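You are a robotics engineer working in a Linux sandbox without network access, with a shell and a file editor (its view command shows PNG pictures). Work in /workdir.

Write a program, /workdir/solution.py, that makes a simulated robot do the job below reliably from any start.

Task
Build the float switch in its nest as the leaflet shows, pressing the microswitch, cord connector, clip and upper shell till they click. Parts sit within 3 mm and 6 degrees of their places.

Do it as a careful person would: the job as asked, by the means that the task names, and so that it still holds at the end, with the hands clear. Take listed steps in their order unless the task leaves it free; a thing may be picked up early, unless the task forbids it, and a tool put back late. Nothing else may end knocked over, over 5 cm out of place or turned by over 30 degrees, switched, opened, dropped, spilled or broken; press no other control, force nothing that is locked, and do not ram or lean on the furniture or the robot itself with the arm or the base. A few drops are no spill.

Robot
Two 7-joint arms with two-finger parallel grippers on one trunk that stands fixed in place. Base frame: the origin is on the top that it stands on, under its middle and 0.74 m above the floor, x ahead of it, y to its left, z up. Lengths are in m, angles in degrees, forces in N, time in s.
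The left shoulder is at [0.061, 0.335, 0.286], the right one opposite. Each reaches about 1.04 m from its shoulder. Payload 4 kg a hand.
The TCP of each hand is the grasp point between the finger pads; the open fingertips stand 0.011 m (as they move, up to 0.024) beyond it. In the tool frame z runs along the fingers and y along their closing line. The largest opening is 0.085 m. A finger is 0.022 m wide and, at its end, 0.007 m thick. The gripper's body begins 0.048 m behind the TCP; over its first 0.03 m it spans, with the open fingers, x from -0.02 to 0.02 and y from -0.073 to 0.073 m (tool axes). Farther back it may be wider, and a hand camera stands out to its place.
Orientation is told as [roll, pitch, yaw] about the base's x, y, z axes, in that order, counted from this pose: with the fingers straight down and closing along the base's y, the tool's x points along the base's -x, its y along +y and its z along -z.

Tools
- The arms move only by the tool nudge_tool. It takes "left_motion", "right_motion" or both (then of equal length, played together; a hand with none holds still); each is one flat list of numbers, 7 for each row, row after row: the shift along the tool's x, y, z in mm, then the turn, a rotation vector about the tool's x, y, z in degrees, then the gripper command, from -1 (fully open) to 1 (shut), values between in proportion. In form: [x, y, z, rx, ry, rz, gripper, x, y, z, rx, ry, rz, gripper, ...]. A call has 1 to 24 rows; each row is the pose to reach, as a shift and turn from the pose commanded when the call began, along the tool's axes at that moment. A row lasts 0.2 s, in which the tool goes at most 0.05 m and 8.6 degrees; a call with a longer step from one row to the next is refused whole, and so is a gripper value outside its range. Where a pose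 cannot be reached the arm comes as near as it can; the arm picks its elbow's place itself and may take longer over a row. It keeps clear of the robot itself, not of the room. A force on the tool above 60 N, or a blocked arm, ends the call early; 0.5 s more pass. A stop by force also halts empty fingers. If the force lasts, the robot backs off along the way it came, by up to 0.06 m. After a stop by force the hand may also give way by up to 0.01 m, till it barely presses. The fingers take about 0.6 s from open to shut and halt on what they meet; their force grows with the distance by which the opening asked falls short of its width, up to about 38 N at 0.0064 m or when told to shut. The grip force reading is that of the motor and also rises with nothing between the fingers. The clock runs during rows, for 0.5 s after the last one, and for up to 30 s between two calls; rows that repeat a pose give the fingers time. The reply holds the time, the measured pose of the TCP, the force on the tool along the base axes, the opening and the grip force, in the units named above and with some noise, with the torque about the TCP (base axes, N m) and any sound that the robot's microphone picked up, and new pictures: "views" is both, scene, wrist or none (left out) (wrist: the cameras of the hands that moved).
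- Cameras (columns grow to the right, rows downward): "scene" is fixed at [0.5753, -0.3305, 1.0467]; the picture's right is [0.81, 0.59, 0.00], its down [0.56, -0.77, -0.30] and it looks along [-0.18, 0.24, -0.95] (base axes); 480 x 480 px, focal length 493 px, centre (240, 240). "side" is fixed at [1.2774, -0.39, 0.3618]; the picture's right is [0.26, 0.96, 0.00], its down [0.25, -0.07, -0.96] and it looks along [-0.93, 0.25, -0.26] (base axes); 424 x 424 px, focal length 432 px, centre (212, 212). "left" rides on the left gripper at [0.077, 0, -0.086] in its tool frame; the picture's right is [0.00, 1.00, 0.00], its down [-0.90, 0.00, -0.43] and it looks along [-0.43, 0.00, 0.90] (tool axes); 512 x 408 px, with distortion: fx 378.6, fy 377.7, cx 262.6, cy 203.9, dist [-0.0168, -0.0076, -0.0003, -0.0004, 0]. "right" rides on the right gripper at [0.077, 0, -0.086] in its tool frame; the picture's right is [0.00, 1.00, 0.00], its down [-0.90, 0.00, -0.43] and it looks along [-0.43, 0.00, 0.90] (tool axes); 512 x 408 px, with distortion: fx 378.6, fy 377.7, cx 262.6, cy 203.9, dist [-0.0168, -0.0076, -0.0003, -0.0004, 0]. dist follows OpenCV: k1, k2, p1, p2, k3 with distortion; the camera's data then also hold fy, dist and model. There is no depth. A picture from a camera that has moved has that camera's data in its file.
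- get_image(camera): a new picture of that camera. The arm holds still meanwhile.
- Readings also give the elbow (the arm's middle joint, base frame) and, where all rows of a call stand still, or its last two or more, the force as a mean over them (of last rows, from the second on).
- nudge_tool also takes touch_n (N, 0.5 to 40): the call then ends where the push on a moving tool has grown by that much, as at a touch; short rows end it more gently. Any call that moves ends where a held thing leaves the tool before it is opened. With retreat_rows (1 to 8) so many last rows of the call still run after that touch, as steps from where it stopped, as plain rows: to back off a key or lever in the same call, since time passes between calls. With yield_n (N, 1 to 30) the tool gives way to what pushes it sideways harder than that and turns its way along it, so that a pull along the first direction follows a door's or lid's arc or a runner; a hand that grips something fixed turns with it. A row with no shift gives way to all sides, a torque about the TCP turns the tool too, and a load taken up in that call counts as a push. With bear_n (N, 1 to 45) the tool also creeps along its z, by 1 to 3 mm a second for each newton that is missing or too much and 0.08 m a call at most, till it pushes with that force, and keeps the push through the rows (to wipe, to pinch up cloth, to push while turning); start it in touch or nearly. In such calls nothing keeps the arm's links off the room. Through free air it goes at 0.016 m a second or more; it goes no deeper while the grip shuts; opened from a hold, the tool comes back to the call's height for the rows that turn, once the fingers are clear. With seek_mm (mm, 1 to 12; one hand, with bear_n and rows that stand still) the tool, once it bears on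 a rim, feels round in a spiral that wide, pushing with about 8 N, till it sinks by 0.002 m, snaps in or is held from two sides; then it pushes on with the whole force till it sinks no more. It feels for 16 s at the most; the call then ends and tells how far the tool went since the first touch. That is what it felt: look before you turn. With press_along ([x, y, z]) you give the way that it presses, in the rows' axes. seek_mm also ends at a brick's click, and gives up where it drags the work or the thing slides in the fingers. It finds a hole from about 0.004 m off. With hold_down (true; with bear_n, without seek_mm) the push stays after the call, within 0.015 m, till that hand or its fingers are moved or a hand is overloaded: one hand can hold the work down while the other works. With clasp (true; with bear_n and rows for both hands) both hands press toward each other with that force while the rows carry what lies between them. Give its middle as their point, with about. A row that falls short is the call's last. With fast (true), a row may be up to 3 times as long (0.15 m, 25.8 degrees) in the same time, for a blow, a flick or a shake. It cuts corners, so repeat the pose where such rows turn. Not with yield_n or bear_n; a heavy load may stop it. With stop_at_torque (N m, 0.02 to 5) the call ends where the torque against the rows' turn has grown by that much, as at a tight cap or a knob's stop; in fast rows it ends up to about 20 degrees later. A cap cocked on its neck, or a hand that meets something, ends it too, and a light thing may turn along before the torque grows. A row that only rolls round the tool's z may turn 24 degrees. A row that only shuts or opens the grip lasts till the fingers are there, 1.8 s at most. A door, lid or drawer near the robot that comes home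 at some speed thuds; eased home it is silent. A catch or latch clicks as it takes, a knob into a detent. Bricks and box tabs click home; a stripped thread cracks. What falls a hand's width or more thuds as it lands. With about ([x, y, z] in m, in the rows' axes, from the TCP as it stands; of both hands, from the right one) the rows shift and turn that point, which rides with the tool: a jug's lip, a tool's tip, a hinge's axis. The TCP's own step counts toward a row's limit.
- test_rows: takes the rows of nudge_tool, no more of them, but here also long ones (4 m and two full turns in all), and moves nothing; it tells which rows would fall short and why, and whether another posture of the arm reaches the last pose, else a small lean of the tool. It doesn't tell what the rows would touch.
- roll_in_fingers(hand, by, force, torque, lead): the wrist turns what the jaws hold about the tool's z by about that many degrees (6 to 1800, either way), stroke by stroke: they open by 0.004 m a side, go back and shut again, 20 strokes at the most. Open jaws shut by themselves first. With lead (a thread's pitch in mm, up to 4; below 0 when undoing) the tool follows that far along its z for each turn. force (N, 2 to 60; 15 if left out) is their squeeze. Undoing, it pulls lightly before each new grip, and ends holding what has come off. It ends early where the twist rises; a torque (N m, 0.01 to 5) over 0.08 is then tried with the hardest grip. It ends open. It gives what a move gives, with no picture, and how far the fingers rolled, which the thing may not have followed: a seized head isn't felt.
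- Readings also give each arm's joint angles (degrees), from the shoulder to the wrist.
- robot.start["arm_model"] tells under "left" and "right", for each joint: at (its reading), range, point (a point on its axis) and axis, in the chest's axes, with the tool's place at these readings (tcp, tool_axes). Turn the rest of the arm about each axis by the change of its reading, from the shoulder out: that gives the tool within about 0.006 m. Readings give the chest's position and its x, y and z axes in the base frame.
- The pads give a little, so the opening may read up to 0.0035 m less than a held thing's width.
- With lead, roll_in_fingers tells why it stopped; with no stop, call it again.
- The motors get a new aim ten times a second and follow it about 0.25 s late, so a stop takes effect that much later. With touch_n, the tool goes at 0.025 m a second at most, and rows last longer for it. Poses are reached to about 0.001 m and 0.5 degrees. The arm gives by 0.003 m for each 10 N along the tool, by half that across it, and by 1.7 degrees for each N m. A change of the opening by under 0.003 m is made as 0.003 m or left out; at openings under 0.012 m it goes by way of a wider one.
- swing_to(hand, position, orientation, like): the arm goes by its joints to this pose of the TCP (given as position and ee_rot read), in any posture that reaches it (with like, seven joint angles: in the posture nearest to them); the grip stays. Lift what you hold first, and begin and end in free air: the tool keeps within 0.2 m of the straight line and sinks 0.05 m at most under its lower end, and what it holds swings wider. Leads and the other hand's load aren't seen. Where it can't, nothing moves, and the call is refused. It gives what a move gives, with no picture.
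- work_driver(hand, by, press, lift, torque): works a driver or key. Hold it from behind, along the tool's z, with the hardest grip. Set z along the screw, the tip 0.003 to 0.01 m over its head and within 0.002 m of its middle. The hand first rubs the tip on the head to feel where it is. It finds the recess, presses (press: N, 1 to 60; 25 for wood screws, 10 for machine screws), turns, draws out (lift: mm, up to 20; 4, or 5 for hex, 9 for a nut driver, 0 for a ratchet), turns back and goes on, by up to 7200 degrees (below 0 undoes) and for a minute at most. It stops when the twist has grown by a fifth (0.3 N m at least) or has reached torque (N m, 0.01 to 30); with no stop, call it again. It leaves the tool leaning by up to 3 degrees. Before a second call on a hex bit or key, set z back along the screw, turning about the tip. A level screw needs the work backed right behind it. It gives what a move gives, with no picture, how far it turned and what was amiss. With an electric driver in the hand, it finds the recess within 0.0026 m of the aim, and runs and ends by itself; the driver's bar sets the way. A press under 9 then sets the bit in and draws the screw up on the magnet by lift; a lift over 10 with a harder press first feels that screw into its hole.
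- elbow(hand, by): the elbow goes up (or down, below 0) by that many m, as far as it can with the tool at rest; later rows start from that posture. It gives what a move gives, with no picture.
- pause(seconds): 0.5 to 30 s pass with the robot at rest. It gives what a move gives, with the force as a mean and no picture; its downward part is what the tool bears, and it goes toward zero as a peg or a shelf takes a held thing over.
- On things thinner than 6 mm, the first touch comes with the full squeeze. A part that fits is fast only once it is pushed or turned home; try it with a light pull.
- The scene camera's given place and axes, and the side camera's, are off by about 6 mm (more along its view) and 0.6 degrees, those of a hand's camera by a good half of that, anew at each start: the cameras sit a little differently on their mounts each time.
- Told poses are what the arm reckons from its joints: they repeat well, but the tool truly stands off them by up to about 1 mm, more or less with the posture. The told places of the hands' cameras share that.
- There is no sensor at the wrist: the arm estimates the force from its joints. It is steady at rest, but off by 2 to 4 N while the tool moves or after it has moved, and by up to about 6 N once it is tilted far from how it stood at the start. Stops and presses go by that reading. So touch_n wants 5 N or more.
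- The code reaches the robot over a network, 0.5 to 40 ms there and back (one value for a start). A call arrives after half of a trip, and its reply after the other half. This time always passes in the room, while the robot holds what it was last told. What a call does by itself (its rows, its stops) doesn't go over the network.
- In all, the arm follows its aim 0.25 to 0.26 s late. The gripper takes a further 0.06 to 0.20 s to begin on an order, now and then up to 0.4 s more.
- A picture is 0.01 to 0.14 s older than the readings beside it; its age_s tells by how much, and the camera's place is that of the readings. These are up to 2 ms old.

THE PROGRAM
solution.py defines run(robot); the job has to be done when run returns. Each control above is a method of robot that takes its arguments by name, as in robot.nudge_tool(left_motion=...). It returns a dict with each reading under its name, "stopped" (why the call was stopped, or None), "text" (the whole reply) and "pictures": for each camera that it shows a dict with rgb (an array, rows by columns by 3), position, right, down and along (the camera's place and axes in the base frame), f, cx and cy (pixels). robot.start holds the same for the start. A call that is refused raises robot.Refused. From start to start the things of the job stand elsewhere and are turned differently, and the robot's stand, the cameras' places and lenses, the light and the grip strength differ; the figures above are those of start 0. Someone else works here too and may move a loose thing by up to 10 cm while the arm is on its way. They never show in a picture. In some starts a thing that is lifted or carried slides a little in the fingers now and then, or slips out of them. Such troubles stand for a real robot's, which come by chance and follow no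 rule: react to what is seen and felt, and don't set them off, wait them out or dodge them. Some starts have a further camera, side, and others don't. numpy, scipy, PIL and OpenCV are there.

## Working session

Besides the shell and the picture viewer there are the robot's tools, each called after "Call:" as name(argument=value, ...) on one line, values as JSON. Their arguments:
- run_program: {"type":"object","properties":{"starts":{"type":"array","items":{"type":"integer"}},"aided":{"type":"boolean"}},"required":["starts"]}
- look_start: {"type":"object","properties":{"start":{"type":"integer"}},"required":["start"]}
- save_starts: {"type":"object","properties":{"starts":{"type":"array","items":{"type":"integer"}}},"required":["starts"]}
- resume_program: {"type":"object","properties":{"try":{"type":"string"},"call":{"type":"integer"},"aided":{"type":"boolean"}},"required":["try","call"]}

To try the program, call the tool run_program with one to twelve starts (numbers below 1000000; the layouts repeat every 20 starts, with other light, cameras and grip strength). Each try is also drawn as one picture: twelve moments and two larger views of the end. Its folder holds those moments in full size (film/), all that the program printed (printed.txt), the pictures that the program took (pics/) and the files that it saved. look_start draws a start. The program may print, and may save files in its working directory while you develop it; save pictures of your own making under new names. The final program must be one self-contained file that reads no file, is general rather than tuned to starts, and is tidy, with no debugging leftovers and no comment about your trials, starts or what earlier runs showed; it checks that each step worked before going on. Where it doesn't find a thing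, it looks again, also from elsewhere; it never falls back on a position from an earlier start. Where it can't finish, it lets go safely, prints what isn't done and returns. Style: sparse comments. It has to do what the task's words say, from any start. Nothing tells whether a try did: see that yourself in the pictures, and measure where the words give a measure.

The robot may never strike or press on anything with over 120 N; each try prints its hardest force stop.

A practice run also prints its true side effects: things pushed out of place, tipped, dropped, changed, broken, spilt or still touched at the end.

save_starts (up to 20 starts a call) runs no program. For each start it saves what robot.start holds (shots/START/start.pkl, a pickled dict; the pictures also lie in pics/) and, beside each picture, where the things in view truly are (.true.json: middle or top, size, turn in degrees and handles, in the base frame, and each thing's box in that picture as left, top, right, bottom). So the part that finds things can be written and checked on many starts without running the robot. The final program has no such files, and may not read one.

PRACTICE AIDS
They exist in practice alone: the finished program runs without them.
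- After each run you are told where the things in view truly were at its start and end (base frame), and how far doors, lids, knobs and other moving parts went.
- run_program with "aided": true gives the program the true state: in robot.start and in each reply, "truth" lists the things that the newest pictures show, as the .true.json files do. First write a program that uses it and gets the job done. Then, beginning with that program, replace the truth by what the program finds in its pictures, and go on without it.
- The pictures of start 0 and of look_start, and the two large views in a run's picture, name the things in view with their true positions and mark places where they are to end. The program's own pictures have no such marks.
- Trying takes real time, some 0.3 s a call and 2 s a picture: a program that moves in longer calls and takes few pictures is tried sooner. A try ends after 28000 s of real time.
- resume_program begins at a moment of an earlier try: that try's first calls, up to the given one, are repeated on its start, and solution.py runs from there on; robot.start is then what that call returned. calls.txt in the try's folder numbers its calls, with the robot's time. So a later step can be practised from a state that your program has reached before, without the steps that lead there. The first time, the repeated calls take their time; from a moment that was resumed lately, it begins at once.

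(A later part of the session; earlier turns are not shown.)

```bash
cd /workdir && cat src/10_head.py src/30_view.py
```

```text
"""Builds the float switch in its nest, in the leaflet's order.

Parts are found by colour, measured by fitting edge models to the hand cameras'
pictures, measured again in the fingers, set in and, where they snap, pressed
till the microphone reports the click.
"""
import collections
import contextlib
import copy
import functools
import itertools
import math

import cv2
import numpy as np
from numpy.linalg import inv
from scipy import ndimage
from scipy.spatial import ConvexHull
from scipy.spatial.transform import Rotation

MM = 0.001
UP = np.array([0.0, 0.0, 1.0])


class Trouble(Exception):
    """A step went wrong in a way that another attempt may mend."""


# ---------------------------------------------------------------- geometry

def frame(R=np.eye(3), p=(0, 0, 0)):
    T = np.eye(4)
    T[:3, :3], T[:3, 3] = R, p
    return T


def shift(x=0.0, y=0.0, z=0.0):
    return frame(p=(x, y, z))


def turn(x=0.0, y=0.0, z=0.0):
    return frame(Rotation.from_euler('xyz', [x, y, z], degrees=True).as_matrix())


def apply(T, pts):
    return np.asarray(pts) @ T[:3, :3].T + T[:3, 3]


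def twist(v):
    return frame(Rotation.from_rotvec(v[3:]).as_matrix(), v[:3])


def rotvec(T):
    return Rotation.from_matrix(T[:3, :3]).as_rotvec(degrees=True)


def heading(T):
    return math.degrees(math.atan2(T[1, 0], T[0, 0]))


def lean(T):
    return math.degrees(math.acos(np.clip(T[2, 2], -1, 1)))


def angle(A, B):
    return np.linalg.norm(rotvec(inv(A) @ B))


def upright(T, z=0.0):
    return shift(T[0, 3], T[1, 3], z) @ turn(z=heading(T))


def wrap(a):
    return (a + 180) % 360 - 180


def unit(v):
    return v / np.maximum(np.linalg.norm(v, axis=-1, keepdims=True), 1e-12)


DOWN = frame(np.diag([-1.0, 1.0, -1.0]))

# ---------------------------------------------------------------- pictures

FLAT = (4, 4, 0.5, 0.1, 0.1, 8)
CHANCE = 0.2


def log_colour(rgb):
    r, g, b = np.moveaxis(np.log(rgb + 8), -1, 0)
    return np.stack([(r + g + b) / 3, r - g, b - g], axis=-1).astype(np.float32)


def bench_colour(colours):
    """The bench is the greenest large surface in a picture."""
    if len(colours) < 50:
        return np.zeros(3, np.float32)
    grey = colours[:, 1] + colours[:, 2]
    bench = np.median(colours[grey <= np.percentile(grey, 50)], axis=0)
    off = np.linalg.norm(colours[:, 1:] - bench[1:], axis=1)
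    return np.median(colours[off <= max(0.05, off.min())], axis=0)


def told_pose(picture):
    axes = np.array([picture['right'], picture['down'], picture['along']], float).T
    return frame(Rotation.from_matrix(axes).as_matrix(), picture['position'])


class View:
    """A picture with its camera; a hand camera's pose follows its arm's calibration."""

    def __init__(self, picture, arm=None):
        self.told = shift(z=arm.lift) @ told_pose(picture) @ arm.stray if arm else told_pose(picture)
        self.arm, self.body = arm, None
        self.f = np.array([picture['f'], picture.get('fy', picture['f'])], float)
        self.c = np.array([picture['cx'], picture['cy']], float) - (0 if arm else 0.5)
        self.dist = np.array(picture.get('dist', np.zeros(5)), float)
        self.rgb = np.asarray(picture['rgb'])[..., :3].astype(np.float32)
        self.size = np.array(self.rgb.shape[1::-1])
        light = self.rgb.mean(2)
        r, g, b = self.rgb.transpose(2, 0, 1) / (light + 25)
        tint = cv2.GaussianBlur(np.dstack([r - g, (r + g) / 2 - b]), (0, 0), 0.9)
        shade = cv2.GaussianBlur(2 * np.sqrt((light + 25) / 130), (0, 0), 0.6)
        self.features = np.dstack([shade, 1.3 * tint[..., 0], 0.9 * tint[..., 1]])
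        self.tool = self.told @ inv(CAMERA)
        self.fingers = finger_model(arm.width).faces(self.tool) if arm else np.zeros((0, 3, 3))

    @property
    def pose(self):
        return self.told @ self.arm.mount if self.arm else self.told

    def oriented(self):
        """Saturated contrast across eight directions, spread by a pixel or two."""
        gx, gy = (cv2.Sobel(self.features, cv2.CV_32F, *d) / 8 for d in ((1, 0), (0, 1)))
        c = np.array([np.linalg.norm(gx * math.cos(a) + gy * math.sin(a), axis=2) for a in np.arange(8) * np.pi / 8])
        c = np.maximum(c - 0.5 * np.roll(c, 4, axis=0), 0)
        return np.array([cv2.GaussianBlur(cv2.dilate(m, np.ones((3, 3))), (0, 0), 0.8) for m in c / (c + 0.04)])

    def pixels(self, cam):
        x, y = (cam[..., :2] / np.maximum(cam[..., 2:], 0.01)).T
        k1, k2, p1, p2, k3 = self.dist
        r2 = np.minimum(x * x + y * y, 1.5)
        s = 1 + r2 * (k1 + r2 * (k2 + r2 * k3))
        bent = np.array([x * s + 2 * p1 * x * y + p2 * (r2 + 2 * x * x),
                         y * s + 2 * p2 * x * y + p1 * (r2 + 2 * y * y)])
        return bent.T * self.f + self.c

    def project(self, pts):
        return self.pixels(apply(inv(self.pose), pts))

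    def ground(self, uv, z=0.0):
        """Where the rays through pixels meet a level plane."""
        K = np.array([[self.f[0], 0, self.c[0]], [0, self.f[1], self.c[1]], [0, 0, 1]])
        xy = cv2.undistortPoints(np.array(uv, float).reshape(-1, 1, 2), K, self.dist)[:, 0]
        T = self.pose
        rays = np.c_[xy, np.ones(len(xy))] @ T[:3, :3].T
        return (T[:3, 3] + rays * ((z - T[2, 3]) / np.minimum(rays[:, 2:], -0.01))).reshape(*np.shape(uv)[:-1], 3)

    def inside(self, uv, margin=0):
        return np.all((uv >= margin) & (uv <= self.size - 1 - margin), axis=-1)

    def covered(self, spheres=(), faces=()):
        """A mask of the pixels behind the fingers, some spheres and some triangles."""
        mask = np.zeros(self.size[::-1], np.uint8)
        for *centre, radius in spheres:
            x, y, z = apply(inv(self.pose), centre)
            if z > radius and math.hypot(x, y) < 1.2 * z:
                u, v = self.project([centre])[0]
                cv2.circle(mask, (int(u), int(v)), int(self.f[0] * radius * math.hypot(x, y, z) / z ** 2), 1, -1)
        triangles = np.vstack([self.fingers, *faces])
        cam = apply(inv(self.pose), triangles.reshape(-1, 3))
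        uv = np.clip(self.pixels(cam), -3000, 3000).reshape(-1, 3, 2)
        for corners in uv[(cam[:, 2].reshape(-1, 3) > 0.01).all(1)]:
            cv2.fillConvexPoly(mask, np.round(corners).astype(np.int32), 1)
        return cv2.dilate(mask, np.ones((3, 3))).astype(np.float32)

    def sample(self, image, uv):
        flat = uv.reshape(-1, uv.shape[-2], 2).astype(np.float32)
        out = cv2.remap(image, flat[..., 0], flat[..., 1], cv2.INTER_LINEAR, borderMode=cv2.BORDER_REPLICATE)
        return out.reshape(uv.shape[:-1] + image.shape[2:])


class Edges:
    """A model's visible edge points in one view, with the picture's contrast across each."""
    STEP = 0.5

    def __init__(self, view, model, T, reach, others=(), spacing=3.5):
        self.view, self.reach = view, reach
        eye = view.pose[:3, 3]
        local_eye = apply(inv(T), eye)
        self.scale = np.linalg.norm(local_eye - model.middle) / view.f[0]
        local, along = model.outline(local_eye, spacing * self.scale)
        pts = apply(T, local)
        uv = view.project(pts)
        tangent = unit(view.project(apply(T, local + 1e-4 * along)) - uv)
        normal = tangent[:, ::-1] * [1, -1]
        keep = view.inside(uv, 4) & ~hidden(eye, pts, model.faces(T))
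        cover = np.vstack([view.fingers, *others])
        if len(cover) and keep.any():
            across = normal @ view.pose[:3, :2].T * 2.5 * self.scale
            lifted = pts + unit(eye - pts) * 0.001
            keep &= ~(hidden(eye, lifted + across, cover) | hidden(eye, lifted - across, cover))
        self.local, self.uv, self.normal, tangent = local[keep], uv[keep], normal[keep], tangent[keep]
        self.offsets = np.arange(-reach - 1, reach + 1.01, self.STEP)
        self.contrast = np.zeros((len(self.uv), len(self.offsets)))
        if reach and len(self.uv):
            spots = self.uv[:, None] + self.offsets[None, :, None] * self.normal[:, None]
            profile = np.mean([view.sample(view.features, spots + k * tangent[:, None])
                               for k in (-1.5, -0.5, 0.5, 1.5)], axis=0)
            self.contrast[:, 1:-1] = np.linalg.norm(profile[:, 2:] - profile[:, :-2], axis=2)

    def cells(self):
        """The direction, row and column of each point in the view's oriented contrast."""
        u, v = np.round(self.uv).astype(int).T
        return np.round(np.arctan2(self.normal[:, 1], self.normal[:, 0]) * 8 / np.pi).astype(int) % 8, v, u

    def moved(self, T):
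        """How far each point lies along its normal at another pose, in pixels."""
        return ((self.view.project(apply(T, self.local)) - self.uv) * self.normal).sum(1)

    def match(self, spread):
        """The offset of the likeliest contrast peak for each point, and its weight."""
        c = self.contrast
        peak = np.zeros(c.shape, bool)
        peak[:, 2:-2] = (c[:, 2:-2] >= c[:, 1:-3]) & (c[:, 2:-2] > c[:, 3:-1])
        merit = peak * c / (c + 0.1) * np.exp(-0.5 * (self.offsets / spread) ** 2)
        k = np.clip(merit.argmax(1), 1, c.shape[1] - 2)
        i = np.arange(len(c))
        a, b, e = c[i, k - 1], c[i, k], c[i, k + 1]
        fine = np.clip(0.5 * (a - e) / np.minimum(a - 2 * b + e, -1e-6), -0.5, 0.5)
        return self.offsets[k] + fine * self.STEP, (merit[i, k] > 0) * b ** 2 / (b ** 2 + 0.04 ** 2)


def fit(views, model, T, sigma, anchor=None, others=(), spreads=(3, 2, 1.3, 1, 0.8)):
    """The pose near T that lays a model's edges on the pictures' edges, and the share of them found.

    sigma is how far T may be off (mm and degrees) along and about the anchor's axes.
    """
    anchor = T if anchor is None else anchor
    scale = np.r_[np.multiply(sigma[:3], MM), np.radians(sigma[3:])]
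    x, found = np.zeros(6), [0.0]

    def at(x):
        return anchor @ twist(x * scale) @ inv(anchor) @ T

    for spread in spreads:
        H, b, found = np.eye(6), -x, []
        for view in views:
            edges = Edges(view, model, at(x), int(2 * spread + 2), others)
            if len(edges.uv) > 5:
                d, w = edges.match(spread)
                found += list(w * np.exp(-0.5 * (d / 0.7) ** 2))
                w = w / (1 + (d / (0.6 * spread)) ** 2) ** 2
                J = np.array([edges.moved(at(x + 0.01 * u)) for u in np.eye(6)]) / 0.01
                H, b = H + (J * w) @ J.T, b + J @ (w * d)
        x = x + np.linalg.solve(H, b)
    return at(x), float(np.sum(found) / max(len(found), 25))


def matches(view, model, poses, reach, others=(), level=True):
    """Slides each pose over the picture by up to reach (m), level or square to the view; its best score and place."""
    eye = view.pose[:3, 3]
    r = int(np.clip(reach * view.f[0] / np.linalg.norm(eye - poses[0][:3, 3]), 2, 70))
    windows = np.lib.stride_tricks.sliding_window_view(
        np.pad(view.oriented, ((0, 0), (r, r), (r, r))), (2 * r + 1, 2 * r + 1), axis=(1, 2))
    for T in poses:
        edges = Edges(view, model, T, 0, others, spacing=3 + np.ptp(model.vertices) / 0.04)
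        if len(edges.uv) < 8:
            yield -math.inf, T
            continue
        score = (windows[edges.cells()].sum(0) - CHANCE * len(edges.uv)) / math.sqrt(len(edges.uv))
        best = np.array(np.unravel_index(score.argmax(), score.shape))[::-1] - r
        middle = apply(T, model.middle)
        if level:
            by = view.ground(view.project(middle[None]) + best, middle[2])[0] - middle
        else:
            by = view.pose[:3, :2] @ (best / view.f) * ((middle - eye) @ view.pose[:3, 2])
        yield float(score.max()), shift(*by) @ T


def ranked(hits):
    return sorted(hits, key=lambda hit: -hit[0])


def refine(view, model, T, reach, sigma, others=(), yaws=(0,)):
    """Short searches about a pose, each followed by a fit with sigma along the base's axes; the best of them."""
    hits = matches(view, model, [shift(*T[:3, 3]) @ turn(z=a) @ frame(T[:3, :3]) for a in yaws], reach, others)
    return best_of(fit([view], model, T, sigma, shift(*T[:3, 3]), others) for _, T in hits)


def best_of(results):
    return max(results, key=lambda result: result[1])


def backward(view, part, T, share, others=()):
    """Whether a picture shows a part rather the other way round than in a pose that has some share of its edges."""
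    _, turned = fit([view], part.model, T @ part.half_turn, (1.5,) * 6, others=others)
    return len(part.turns) == 1 and turned > share + 0.04


def sift(view, part, bench, known):
    """The view with only the edges that lie near a part's colour and belong to no known model."""
    colour = part.round | (part.mismatch(log_colour(cv2.GaussianBlur(view.rgb, (0, 0), 1)) - bench) < 25)
    taken = np.zeros(view.oriented.shape, bool)
    for model, T in known:
        taken[Edges(view, model, T, 0, spacing=1).cells()] = True
    sifted = copy.copy(view)
    sifted.oriented = (view.oriented * ndimage.maximum_filter(colour, 7)
                       * ~ndimage.maximum_filter(taken, (3, 5, 5), mode='wrap'))
    return sifted


def stereo(views, model, poses, reach):
    """Each pose moved to where two views agree on it, with its score."""
    eyes = np.array([view.pose[:3, 3] for view in views])
    for (first, A), (second, B) in zip(*(matches(view, model, poses, reach, level=False) for view in views)):
        rays = unit([apply(A, model.middle), apply(B, model.middle)] - eyes)
        a, b = eyes + np.linalg.lstsq(rays.T * [1, -1], eyes[1] - eyes[0], rcond=None)[0][:, None] * rays
        miss = max(0, np.linalg.norm(a - b) / MM - 2)
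        yield first + second - miss / 2, shift(*(a + b) / 2 - apply(A, model.middle)) @ A


def tumble(views, part, middle):
    """Poses of a part with its middle near a point, turned anyhow, that two views agree on; the best first."""
    model, rng = part.model, np.random.default_rng(0)
    turns = [T[:3, :3] for T in part.lies()] + list(Rotation.random(1500 * part.small, rng).as_matrix())
    hits = ranked(stereo(views, model, [frame(R, middle - R @ model.middle) for R in turns], 0.016))
    for spread in np.radians([] if part.round else [9, 6, 3]):
        parents = part.distinct(hits, 12, 15)
        poses = [T @ shift(*model.middle) @ twist(np.r_[0, 0, 0, rng.normal(0, spread, 3)]) @ shift(*-model.middle)
                 for T in parents for _ in range(25)]
        hits = ranked(stereo(views, model, parents + poses, 0.005))
    return part.distinct(hits, 6, 15)


def settle(views, part, T, others):
    """Fits a part that may lie anyhow."""
    sigma = (2, 2, 2) + (0.01 if part.round else 5,) * 3
    return fit(views, part.model, T, sigma, shift(*apply(T, part.model.middle)), others)


def agreement(views, model, T, others):
    """How much some views speak for a pose, and the share of its edges that they show; each may be a little off."""
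    counts = [len(Edges(view, model, T, 0, others).uv) for view in views]
    shares = [fit([view], model, T, (1, 1, 0.2, 0.1, 0.1, 0.1), shift(*T[:3, 3]), others)[1] for view in views]
    return np.subtract(shares, CHANCE / 2) @ np.sqrt(counts), np.mean(shares)


def surface_colour(view, model, T, others):
    """The mean colour of a picture where a model would show."""
    faces, eye = model.faces(T), view.pose[:3, 3]
    pts = np.einsum('kc,fcx->kfx', 0.2 + 0.4 * np.eye(3), faces).reshape(-1, 3)
    areas = np.tile(np.cross(faces[:, 1] - faces[:, 0], faces[:, 2] - faces[:, 0]), (3, 1))
    uv = view.project(pts)
    seen = view.inside(uv) & ~hidden(eye, pts, np.vstack([view.fingers, *others]))
    weights = np.maximum((areas * (eye - pts)).sum(1), 0) * seen
    return weights @ log_colour(view.sample(view.rgb, uv)) / (weights.sum() + 1e-15)


def print_shows(view, T):
    """Above zero if the top of a microswitch in some pose shows its white print, below if it is plain."""
    if unit(view.pose[:3, 3] - T[:3, 3]) @ T[:3, 2] < 0.25:
        return 0
    patches = (np.array(list(itertools.product(range(-6, -1), ys, [10.3]))) * MM
               for ys in (range(-4, 5), (-10, -9, -8, 8, 9, 10)))
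    middle, sides = (view.sample(view.rgb, view.project(apply(T, patch))).mean() for patch in patches)
    return math.log((middle + 8) / (sides + 8)) - 0.12
```

```bash
cd /workdir && cat src/50_cell.py
```

```text
# ---------------------------------------------------------------- the bench and what is on it

NEST = Model(nest_solids())
BOLTS = Model([loft([level(circle(x, y, 5, 6), z) for z in (7, 12)]) for x in (-71, 81) for y in (-41, 41)])
SEAT = shift(z=0.008)
PLAY = 0.0015
SHEET = Model([box(-215, 215, -3, 300, -1, 0)])
SHEET_SLOPE = 63.2
AHEAD = shift(0.35, -0.15)
LOOKOUTS = ((0, 0), (0.22, 0.08), (-0.22, 0.08), (0.2, -0.2), (-0.2, -0.2), (0, 0.1), (0, -0.15))


def on_bench(pose):
    return lean(pose) < 1.5 and pose[2, 3] < 0.003


class Relief:
    """How high some triangles stand over each millimetre of the bench, with a margin round them."""
    CORNER, SIZE = np.array([-0.5, -1.0]), 1700

    def __init__(self, faces):
        heights, tops = np.zeros((self.SIZE, self.SIZE), np.float32), faces[..., 2].max(1)
        for k in np.argsort(tops):
            cv2.fillConvexPoly(heights, self.cells(faces[k]), float(tops[k]))
        self.heights = cv2.dilate(heights, cv2.getStructuringElement(cv2.MORPH_ELLIPSE, (5, 5)))

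    def cells(self, pts):
        return np.clip(np.round((pts[:, :2] - self.CORNER) / MM), 0, self.SIZE - 1).astype(np.int32)

    def under(self, pts):
        column, row = self.cells(pts).T
        return self.heights[row, column]

    def room(self, pts):
        """The least height of some points over it."""
        return (pts[:, 2] - self.under(pts)).min()


class Cell:
    """The robot, and where the nest, the leaflet and the parts were last seen."""

    def __init__(self, robot):
        self.robot, self.last, self.clicks = robot, robot.start, 0
        self.arms = [Arm(self, 'right'), Arm(self, 'left')]
        self.parts, self.built = leaflet_parts(), []
        self.nest = self.surveyed = self.leaflet = self.scene_fix = self.charts = None

    def call(self, name, **arguments):
        self.last = getattr(self.robot, name)(**arguments)
        trace(self, name, arguments)  # dbg
        self.clicks += sum(line.count('snap') + line.count('click')
                           for line in self.last['text'].splitlines() if line.startswith('heard'))
        return self.last

    def room_gap(self, spheres):
        """Least distance of spheres from the leaflet and the wall behind it."""
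        z, radius = spheres[:, 2], spheres[:, 3]
        if self.leaflet is None:
            return (z - radius - 0.24).min()
        across, depth, _ = apply(inv(self.leaflet), spheres[:, :3]).T
        slope = math.radians(SHEET_SLOPE)
        sheet = np.max([z * math.cos(slope) - depth * math.sin(slope), z - 0.27, np.abs(across) - 0.22], axis=0)
        back = self.nest[:2, 1] * np.sign(self.nest[:2, 1] @ self.leaflet[:2, 1])
        wall = max(self.leaflet[:2, 3] @ back + 0.2, *(arm.chain.foot @ back + 0.11 for arm in self.arms))
        return (np.minimum(sheet, wall - spheres[:, :2] @ back) - radius).min()

    def relief(self, leave):
        """The nest and all parts but one."""
        faces = [NEST.faces(self.nest), BOLTS.faces(self.nest)]
        for part in self.parts:
            if part is not leave and part.pose is not None:
                faces.append(part.model.faces(part.pose))
            elif part is not leave and part.spot is not None:
                drum = loft([level(circle(0, 0, 0.7 * part.radius / MM), z) for z in (0, part.model.high[2] / MM)])
                faces.append(Model([drum]).faces(shift(*part.spot)))
        return Relief(np.vstack(faces))

    def top(self):
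        """The height of what is built."""
        return max([NEST.high[2]] + [part.pose[2, 3] + part.model.high[2] for part in self.built])

    def headroom(self):
        """The height at which the fingers and their load pass over everything."""
        return max(self.top(), 0.029) + 0.025 + 0.025 * any(part.astray for part in self.parts)

    def body(self, viewer=None):
        """Spheres over the robot, but for the arm that holds the camera."""
        spheres = [MAST]
        for arm in self.arms:
            spheres += arm.chain.spheres(arm.joints, arm.width)[:1 if arm is viewer else 3]
        return np.vstack(spheres)

    def covers(self, leave=None):
        """The faces of the nest and of what is built in it."""
        return [NEST.faces(self.nest)] + [part.model.faces(part.pose) for part in self.built if part is not leave]

    def chart(self, view):
        fixed = [] if self.leaflet is None else [SHEET.faces(self.leaflet @ turn(x=SHEET_SLOPE)), *self.covers()]
        return Chart(view, self.body(view.arm) if view.body is None else view.body, fixed)

    def reach(self, arm, poses, opening, margin=MARGIN):
        """A posture for the first of some poses, its cost, and where the other arm is to rest."""
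        other = arm.other
        rests = ([other.joints] if other.pose[2, 3] > 0.5 else []) + other.rests()
        for k, rest in enumerate(rests):
            if other.clearance(rest, others=arm.rests()[0]) > 0.01:
                q, cost = arm.posture(poses, opening, margin, rest)
                if q is not None:
                    return q, cost + 0.3 * k, rest
                if cost is None:
                    break
        return None, math.inf, None

    def bring(self, arm, q, rest):
        if np.abs(arm.other.joints - rest)[:6].max() > 2:
            if arm.other.clearance(rest) < 0.01:
                arm.park()
            arm.other.go(rest)
        arm.go(q)
        if not arm.calibrated:
            arm.calibrate()

    def look_at(self, spot, height=0.07, after=None, arms=None):
        """A picture of a place by the hand that gets there most easily; after a view, from another side."""
        options = []
        for arm in [after.arm] if after else arms or self.arms:
            out = unit(np.r_[spot[:2] - arm.chain.foot, 0])
            yaws = heading((after.tool if after else arm.pose) @ DOWN) + 45 * (np.r_[2:7] if after else np.r_[0:8])
            for extra, back, tilt in ((0, 0, 0), (0, 0.04, 8), (0.03, 0.07, 20), (0.06, -0.06, -15), (0.08, 0.12, 32)):
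                tip = shift(*spot * [1, 1, 0] - back * out + (height + extra) * UP)
                lean_out = twist(np.r_[0, 0, 0, math.radians(tilt) * np.cross(out, UP)])
                found = []
                for yaw in yaws:
                    T = tip @ lean_out @ turn(z=yaw) @ DOWN @ shift(0.4 * (height - 0.07), 0, -0.02)
                    q, cost, rest = self.reach(arm, [T], 0.07)
                    if q is not None:
                        travel = np.abs(q - arm.joints).max() / 90 + 0.5 * (arm.other.pose[2, 3] < 0.5)
                        found.append((cost + travel + abs(tilt) / 4, arm, q, rest))
                options += found
                if found:
                    break
        if not options:
            raise Trouble('no hand camera can get there')
        _, arm, q, rest = min(options, key=lambda option: option[0])
        self.bring(arm, q, rest)
        if arm.width < 0.05:
            arm.open(0.065)
        return arm.look()

    def overviews(self):
        """Pictures of the bench: the scene camera's, then a hand camera's from high over one place after another."""
        for arm in self.arms:
            arm.park()
        view = View(self.robot.get_image(camera='scene')['pictures']['scene'])
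        view.told, view.body = self.scene_fix @ view.told, self.body()
        yield view
        for x, y in LOOKOUTS:
            try:
                view = self.look_at(apply(AHEAD if self.nest is None else self.nest, (x, y, 0)), 0.3)
            except Trouble:
                continue
            view.body = self.body(view.arm)
            yield view

    def survey(self):
        """Finds the nest, the leaflet and the parts."""
        for arm in self.arms:
            if arm.pose[2, 3] < 0.35:
                arm.rise(0.36 - arm.pose[2, 3], pace=0.03)
        self.nest = self.leaflet = None
        self.scene_fix, views, charts = np.eye(4), [], []
        for view in self.overviews():
            views.append(view)
            charts.append(self.chart(view))
            if self.nest is None:
                rough, score = charts[-1].nest()
                note('nest', pose_text(rough), score)  # dbg
                if score < 0.62:
                    continue
                self.nest, by_scene = rough, view.arm is None
            leaflet, score, source = best_of((*chart.leaflet(self.nest), chart) for chart in charts)
            note('leaflet', pose_text(leaflet), score)  # dbg
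            if score > 0.7 - 0.05 * len(views):
                self.leaflet = leaflet
                if first := self.measure_nest(self.arms):
                    break
                self.nest = self.leaflet = None
        else:
            raise Trouble('the nest and the leaflet are not to be seen')
        if by_scene:
            self.scene_fix = shift(*(self.nest - rough)[:2, 3])
            views[0].told = self.scene_fix @ views[0].told
        if source is charts[0]:
            self.leaflet = self.scene_fix @ self.leaflet
        self.charts = [self.chart(view) for view in views]
        for part in self.parts:
            spots = sorted((spot for chart in self.charts for spot in chart.spots(part)), key=lambda spot: spot[0])
            part.spot = next((spot for misfit, spot in spots if misfit < 2), None)
            note('spot', part.name, part.spot, [round(m, 1) for m, _ in spots[:3]])  # dbg
        with contextlib.suppress(Trouble):
            self.measure_nest([first.other])

    def measure_nest(self, arms):
        """Takes a close look at the nest; gives the arm that saw it, or None.

        The nest stands on the bench, so its height in the picture is that arm's own error.
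        """
        view, found = self.look_at(self.nest[:3, 3], 0.1, arms=arms), []
        for way in (0, 180):
            _, T = ranked(matches(view, NEST, [self.nest @ turn(z=way + a) for a in range(-6, 7, 2)], 0.03))[0]
            found.append(refine(view, NEST, T, 0.015, (4, 4, 2, 0.1, 0.1, 2), yaws=range(-4, 5, 2)))
        T, share = best_of(found)
        note('nest', pose_text(T), share, [round(s, 2) for _, s in found], view.arm.side)  # dbg
        if share < 0.45:
            return None
        self.nest = self.surveyed = upright(T)
        view.arm.correct(-T[2, 3])
        return view.arm

    def home(self, part):
        """Where a part belongs, going by the built part that it sits in; the upper shell hides that from view."""
        shell, cage, home = self.parts[0], self.parts[3], self.nest @ SEAT @ part.place
        base = cage if part.name in ('striker', 'steel ball', 'clip') else shell
        return home if 'shell' in part.name else upright(base.pose @ inv(base.place) @ part.place, home[2, 3])

    def in_place(self, part, pose):
        """Whether a pose is a part's place, or just above it."""
        off = min((inv(self.home(part)) @ pose @ turn(z=a) for a in part.turns), key=lambda T: abs(heading(T)))
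        square = part.round or np.linalg.norm(rotvec(off)) < 4.5
        return square and np.linalg.norm(off[:2, 3]) < part.slack and -0.002 < off[2, 3] < 0.0035

    def sits(self, view, part):
        """Whether a picture shows a part in its place; the ball may lie anywhere along the cage, but is then loose."""
        self.update(view)
        home, others = self.home(part), self.covers(part)
        if part.round:
            sigma = (1, 0.5, 0.3, 0.01, 0.01, 0.01)
            part.pose, share = best_of(fit([view], part.model, home @ shift(x * MM), sigma, others=others)
                                       for x in range(-7, 9))
            note('built', part.name, pose_text(inv(home) @ part.pose), share, truth_text(self, part))  # dbg
            part.loose = not (share > 0.42 and self.in_place(part, part.pose))
            return share > 0.42
        T, share = fit([view], part.model, home, (1.5, 1.5, 1.5, 2, 2, 2), others=others)
        note('built', part.name, pose_text(inv(home) @ T), share, truth_text(self, part))  # dbg
        return share > 0.42 and self.in_place(part, T) and not backward(view, part, T, share, others)

    def look_into(self, part, after=None):
        return self.look_at(self.home(part)[:3, 3], self.top() + 0.04, after)

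    def update(self, view):
        """Measures the nest again, and the shell and the cage, which have some play."""
        load = view.arm.load
        hand = [load.part.model.faces(view.tool @ load.pose)] if load else []
        sigma, others = (1.5, 1.5, 0.7, 0.05, 0.05, 0.5), self.covers()[1:] + hand
        near = fit([view], NEST, self.nest, sigma, others=others)
        afresh = refine(view, NEST, self.surveyed, 0.006, sigma, others, yaws=(-1, 0, 1))
        nest, share = afresh if afresh[1] > near[1] + 0.03 else near
        text = 'nest moved %s %.2f' % (pose_text(inv(self.nest) @ nest), share)  # dbg
        moved = upright(nest, nest[2, 3]) @ inv(self.nest) if share > 0.45 else np.eye(4)
        self.nest = moved @ self.nest
        for part in self.built:
            part.pose = moved @ part.pose
        for k, part in enumerate(self.built):
            if part.name in ('lower shell', 'ball cage'):
                T, share = fit([view], part.model, part.pose, (0.7, 0.7, 0.1, 0.05, 0.05, 0.7),
                               others=self.covers(part) + hand, spreads=(2, 1.5, 1, 0.8))
                text += ' / %s %s %.2f' % (part.name, pose_text(inv(self.home(part)) @ T), share)  # dbg
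                if share > 0.42 and np.linalg.norm((T - self.home(part))[:2, 3]) < PLAY:
                    moved = upright(T, part.pose[2, 3]) @ inv(part.pose)
                    for later in self.built[k:]:
                        later.pose = moved @ later.pose
        note(text)  # dbg

    def track(self, view, part, reach):
        """Measures a part again that should be where it was."""
        T, share = refine(view, part.model, part.pose, reach, FLAT if on_bench(part.pose) else (2, 2, 0.7, 1, 1, 3))
        note('track', pose_text(T), share)  # dbg
        if share < 0.7 * part.least or backward(view, part, T, share):
            part.astray |= part.misses > 1
            raise Trouble(f'the {part.name} is not as it was seen')
        part.pose = frame(part.pose[:3, :3], T[:3, 3]) if part.round else T

    def recognise(self, view, chart, part, spot):
        """The pose of a part that stands on the bench within 2 cm of a spot, or None."""
        yaws = [0] if part.round else range(0, 360 // len(part.turns), 8)
        found = []
        for _, T in ranked(matches(view, part.model, [shift(*spot[:2]) @ turn(z=yaw) for yaw in yaws], 0.02)):
            if len(found) < 4 and all(abs(wrap(heading(T) - heading(tried))) > 20 for tried, _ in found):
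                found.append(refine(view, part.model, T, 0.006, FLAT, yaws=(0, -4, 4)))
        T, share = best_of(found + [refine(view, part.model, best_of(found)[0] @ part.half_turn, 0.003, FLAT)])
        misfit = chart.mismatch(part, apply(T, part.model.middle))
        note('recognise', part.name, share, pose_text(T), 'colour', misfit)  # dbg
        if share < part.least or misfit > (25 if share > 0.65 else 9):
            return None
        return shift(*T[:3, 3]) if part.round else T

    def places(self, part):
        """Where to look for a part: where it was, then wherever a fresh overview shows something like it."""
        if part.spot is not None:
            yield part.spot
        for limit in (2.5, 6):
            for view in self.overviews():
                spots = self.chart(view).spots(part)
                yield from [spot for misfit, spot in spots[:3] if misfit < limit + 4 * (len(spots) == 1)]
            part.astray = True
            yield self.nest[:3, 3]

    def close_looks(self, part):
        """Each of those places with a picture and its chart; what has the part's colour there, from a second side."""
        for spot in self.places(part):
            with contextlib.suppress(Trouble):
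                view = self.look_at(spot, 0.1 if part.astray else 0.07)
                chart = self.chart(view)
                yield spot, view, chart
                for misfit, spot in chart.spots(part)[:1]:
                    if misfit < 3 and not part.astray:
                        note('NOTE second side', misfit)  # dbg
                        view = self.look_at(spot, after=view)
                        yield spot, view, self.chart(view)

    def find(self, part):
        """Measures where a part lies, and the parts that stand close by."""
        part.pose = None
        for spot, view, chart in self.close_looks(part):
            if part.astray:
                poses = [self.recognise_astray(view, part)]
            else:
                poses = (self.recognise(view, chart, part, s) for s in [s for _, s in chart.spots(part)[:2]] + [spot])
            part.pose = next((T for T in poses if T is not None), None)
            if part.pose is not None:
                part.spot = apply(part.pose, part.model.middle) * [1, 1, 0]
                self.forget(part, part.core)
                for other in self.others(part):
                    self.notice(view, chart, other, part)
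                return
        part.steps += 3
        raise Trouble(f'the {part.name} is nowhere to be seen')

    def others(self, part):
        """The other parts that are still to be fitted."""
        return [other for other in self.parts if other is not part and other not in self.built]

    def forget(self, part, within):
        """Drops the places of other parts that were seen near a part; they may have been mistaken or moved."""
        for other in self.others(part):
            if other.spot is not None and np.linalg.norm(other.spot - part.spot) < within + other.core:
                note('NOTE forget', other.name)  # dbg
                other.pose = other.spot = None

    def notice(self, view, chart, other, part):
        for misfit, spot in chart.spots(other)[:1]:
            if misfit < 3 and part.radius < np.linalg.norm(spot - part.spot) < part.radius + other.radius + 0.04:
                T = self.recognise(view, chart, other, spot)
                if T is not None and np.linalg.norm(T[:3, 3] - part.spot) > part.radius:
                    other.pose, other.spot = T, T[:3, 3]

    def intruder(self, view, bench, part):
        """A fair score and a rough pose for what has a part's colour in the open shell, as a list of one or none."""
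        grid = np.mgrid[-40:41:2, -14:15:2, 10:11].T * MM
        pts = apply(self.nest @ SEAT, grid.reshape(-1, 3))
        uv = view.project(pts)
        seen = view.inside(uv) & ~hidden(view.pose[:3, 3], pts, np.vstack([view.fingers, *self.covers()]))
        alike = seen & (part.mismatch(log_colour(view.sample(view.rgb, uv)) - bench, in_nest=True) < 15)
        patch = uv[ndimage.binary_opening(alike.reshape(grid.shape[1:3]), np.ones((3, 3))).ravel()]
        note('intruder', len(patch), seen.sum())  # dbg
        if len(patch) < 20 or part not in self.parts[1:4]:
            return []
        return [(4.2, shift(*view.ground(patch.mean(0), 0.02) - part.model.middle))]

    def guesses(self, view, chart, part, relief):
        """Ways in which a part may lie on the bench or the nest, going by one picture; the likeliest first."""
        over_nest = apply(self.nest, [(x * MM, y * MM, 0) for x in range(-75, 90, 40) for y in (-40, 0, 40)])
        over_nest[:, 2] = 0.7 * relief.under(over_nest)
        spots = [spot for _, spot in chart.spots(part)[:3]] + list(over_nest[view.inside(view.project(over_nest), 20)])
        hits = self.intruder(view, chart.bench, part)
        for spot in spots:
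            hits += matches(view, part.model, [shift(*spot) @ T for T in part.lies()], 0.025)
        note('guesses', part.name, [round(s, 2) for s, _ in ranked(hits)[:8]])  # dbg
        return part.distinct(ranked((score * self.vacancy(part, T), T) for score, T in hits if score > 1.5), 16, 25)

    def vacancy(self, part, T):
        """The trust in a pose of a part, which is less where another part was seen."""
        middle = apply(T, part.model.middle)
        taken = any(np.linalg.norm((middle - other.spot)[:2]) < other.radius + 0.004
                    for other in self.parts if other is not part and other.spot is not None)
        return 0.7 if taken else 1.0

    def misfit(self, view, bench, part, T):
        """How far a picture's colour is from a part's where that would show; all blacks count alike."""
        colour = np.maximum(surface_colour(view, part.model, T, self.covers()) - bench, [-0.85, -np.inf, -np.inf])
        return part.mismatch(colour, in_nest=np.linalg.norm((T - self.nest)[:2, 3]) < 0.07)

    def judge(self, views, bench, part, T, trust):
        """A pose with its score and with the share of its edges that two views show, each times the trust in it."""
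        score, share = agreement(views, part.model, T, self.covers())
        possible = (self.misfit(views[0], bench, part, T) < (15 if part.vivid else 25)
                    and apply(T, part.model.vertices)[:, 2].min() > -0.004)
        note('   judge', 'score', score, 'share', share, 'colour', self.misfit(views[0], bench, part, T), trust, (apply(T, part.model.middle) / MM).round(1), 'yaw', heading(T), 'lean', lean(T)) if VERBOSE else 0  # dbg
        trust *= self.vacancy(part, T) * possible
        if part.name == 'ball cage' and lean(T) > 135:
            score *= 0.83  # the few edges of its plain underside fit an upright cage, too
        return T, score * trust, share * trust

    def askew(self, view, part):
        """The pose in which a picture shows a part lying on its place, as a list of one or none."""
        middle = shift(*part.model.middle)
        poses = [self.home(part) @ middle @ shift(z=0.003) @ turn(*by) @ inv(middle)
                 for by in itertools.product([0] if part.round else range(-20, 21, 10), repeat=3)]
        hits = ranked(matches(view, part.model, poses, 0.006, self.covers()))[:4]
        T, share = best_of(settle([view], part, T, self.covers()) for _, T in hits)
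        note('askew', pose_text(inv(self.home(part)) @ T), share)  # dbg
        return [T] if share > 0.5 else []

    def recognise_astray(self, view, part):
        """The pose of a part that may lie anyhow, from a picture and a second one from another side; or None."""
        chart, model, relief = self.chart(view), part.model, self.relief(part)
        landed = []
        if self.misfit(view, chart.bench, part, self.home(part)) < 15:
            if self.sits(view, part) and self.sits(self.look_into(part, after=view), part):
                return self.home(part)
            landed = self.askew(view, part)
        known = [(NEST, self.nest)] + [(other.model, other.pose) for other in self.built]
        sifted = [sift(view, part, chart.bench, known)]
        guesses = landed + self.guesses(sifted[0], chart, part, relief)
        if not guesses:
            return None
        views, found = [view, self.look_at(apply(guesses[0], model.middle), 0.1, after=view)], [(None, 0, 0)]
        for T in guesses:
            ray = apply(T, model.middle) - view.pose[:3, 3]
            T = shift(*-ray * apply(T, model.vertices)[:, 2].min() / ray[2]) @ T
            if not relief.under(apply(T, [model.middle]))[0]:
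                T, _ = refine(view, model, T, 0.003, FLAT, self.covers(), yaws=(0, -4, 4))
                T, _ = fit(views, model, T, FLAT, shift(*T[:3, 3]), self.covers())
                found.append(self.judge(views, chart.bench, part, T, 1.0))
        sifted.append(sift(views[1], part, chart.bench, known))
        tried = []
        for middle in (apply(T, model.middle) for T in guesses):
            if best_of(found)[2] < 0.5 and len(tried) < 2 and all(np.linalg.norm(middle - p) > 0.02 for p in tried):
                tried.append(middle)
                for T in landed * (len(tried) == 1) + tumble(sifted, part, middle):
                    T, _ = settle(views, part, T, self.covers())
                    propped = relief.under(apply(T, model.vertices)).any()
                    found.append(self.judge(views, chart.bench, part, T, 0.9 if propped else 0.7))
        T, _, share = best_of(found)
        note('astray', part.name, 'score', _, 'share', share, *([] if T is None else [(apply(T, model.middle) / MM).round(1), 'yaw', heading(T), 'lean', lean(T)]), truth_world(part))  # dbg
        if share < 0.9 * part.least:
            return None
        if part.flip is None:
            return shift(*T[:3, 3]) if part.round else T
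        note('print', [print_shows(v, S) for S in (T, T @ part.flip) for v in views])  # dbg
        return max((T, T @ part.flip),
                   key=lambda S: 0.02 * S[:3, 2] @ part.top + part.printed * sum(print_shows(v, S) for v in views))
```

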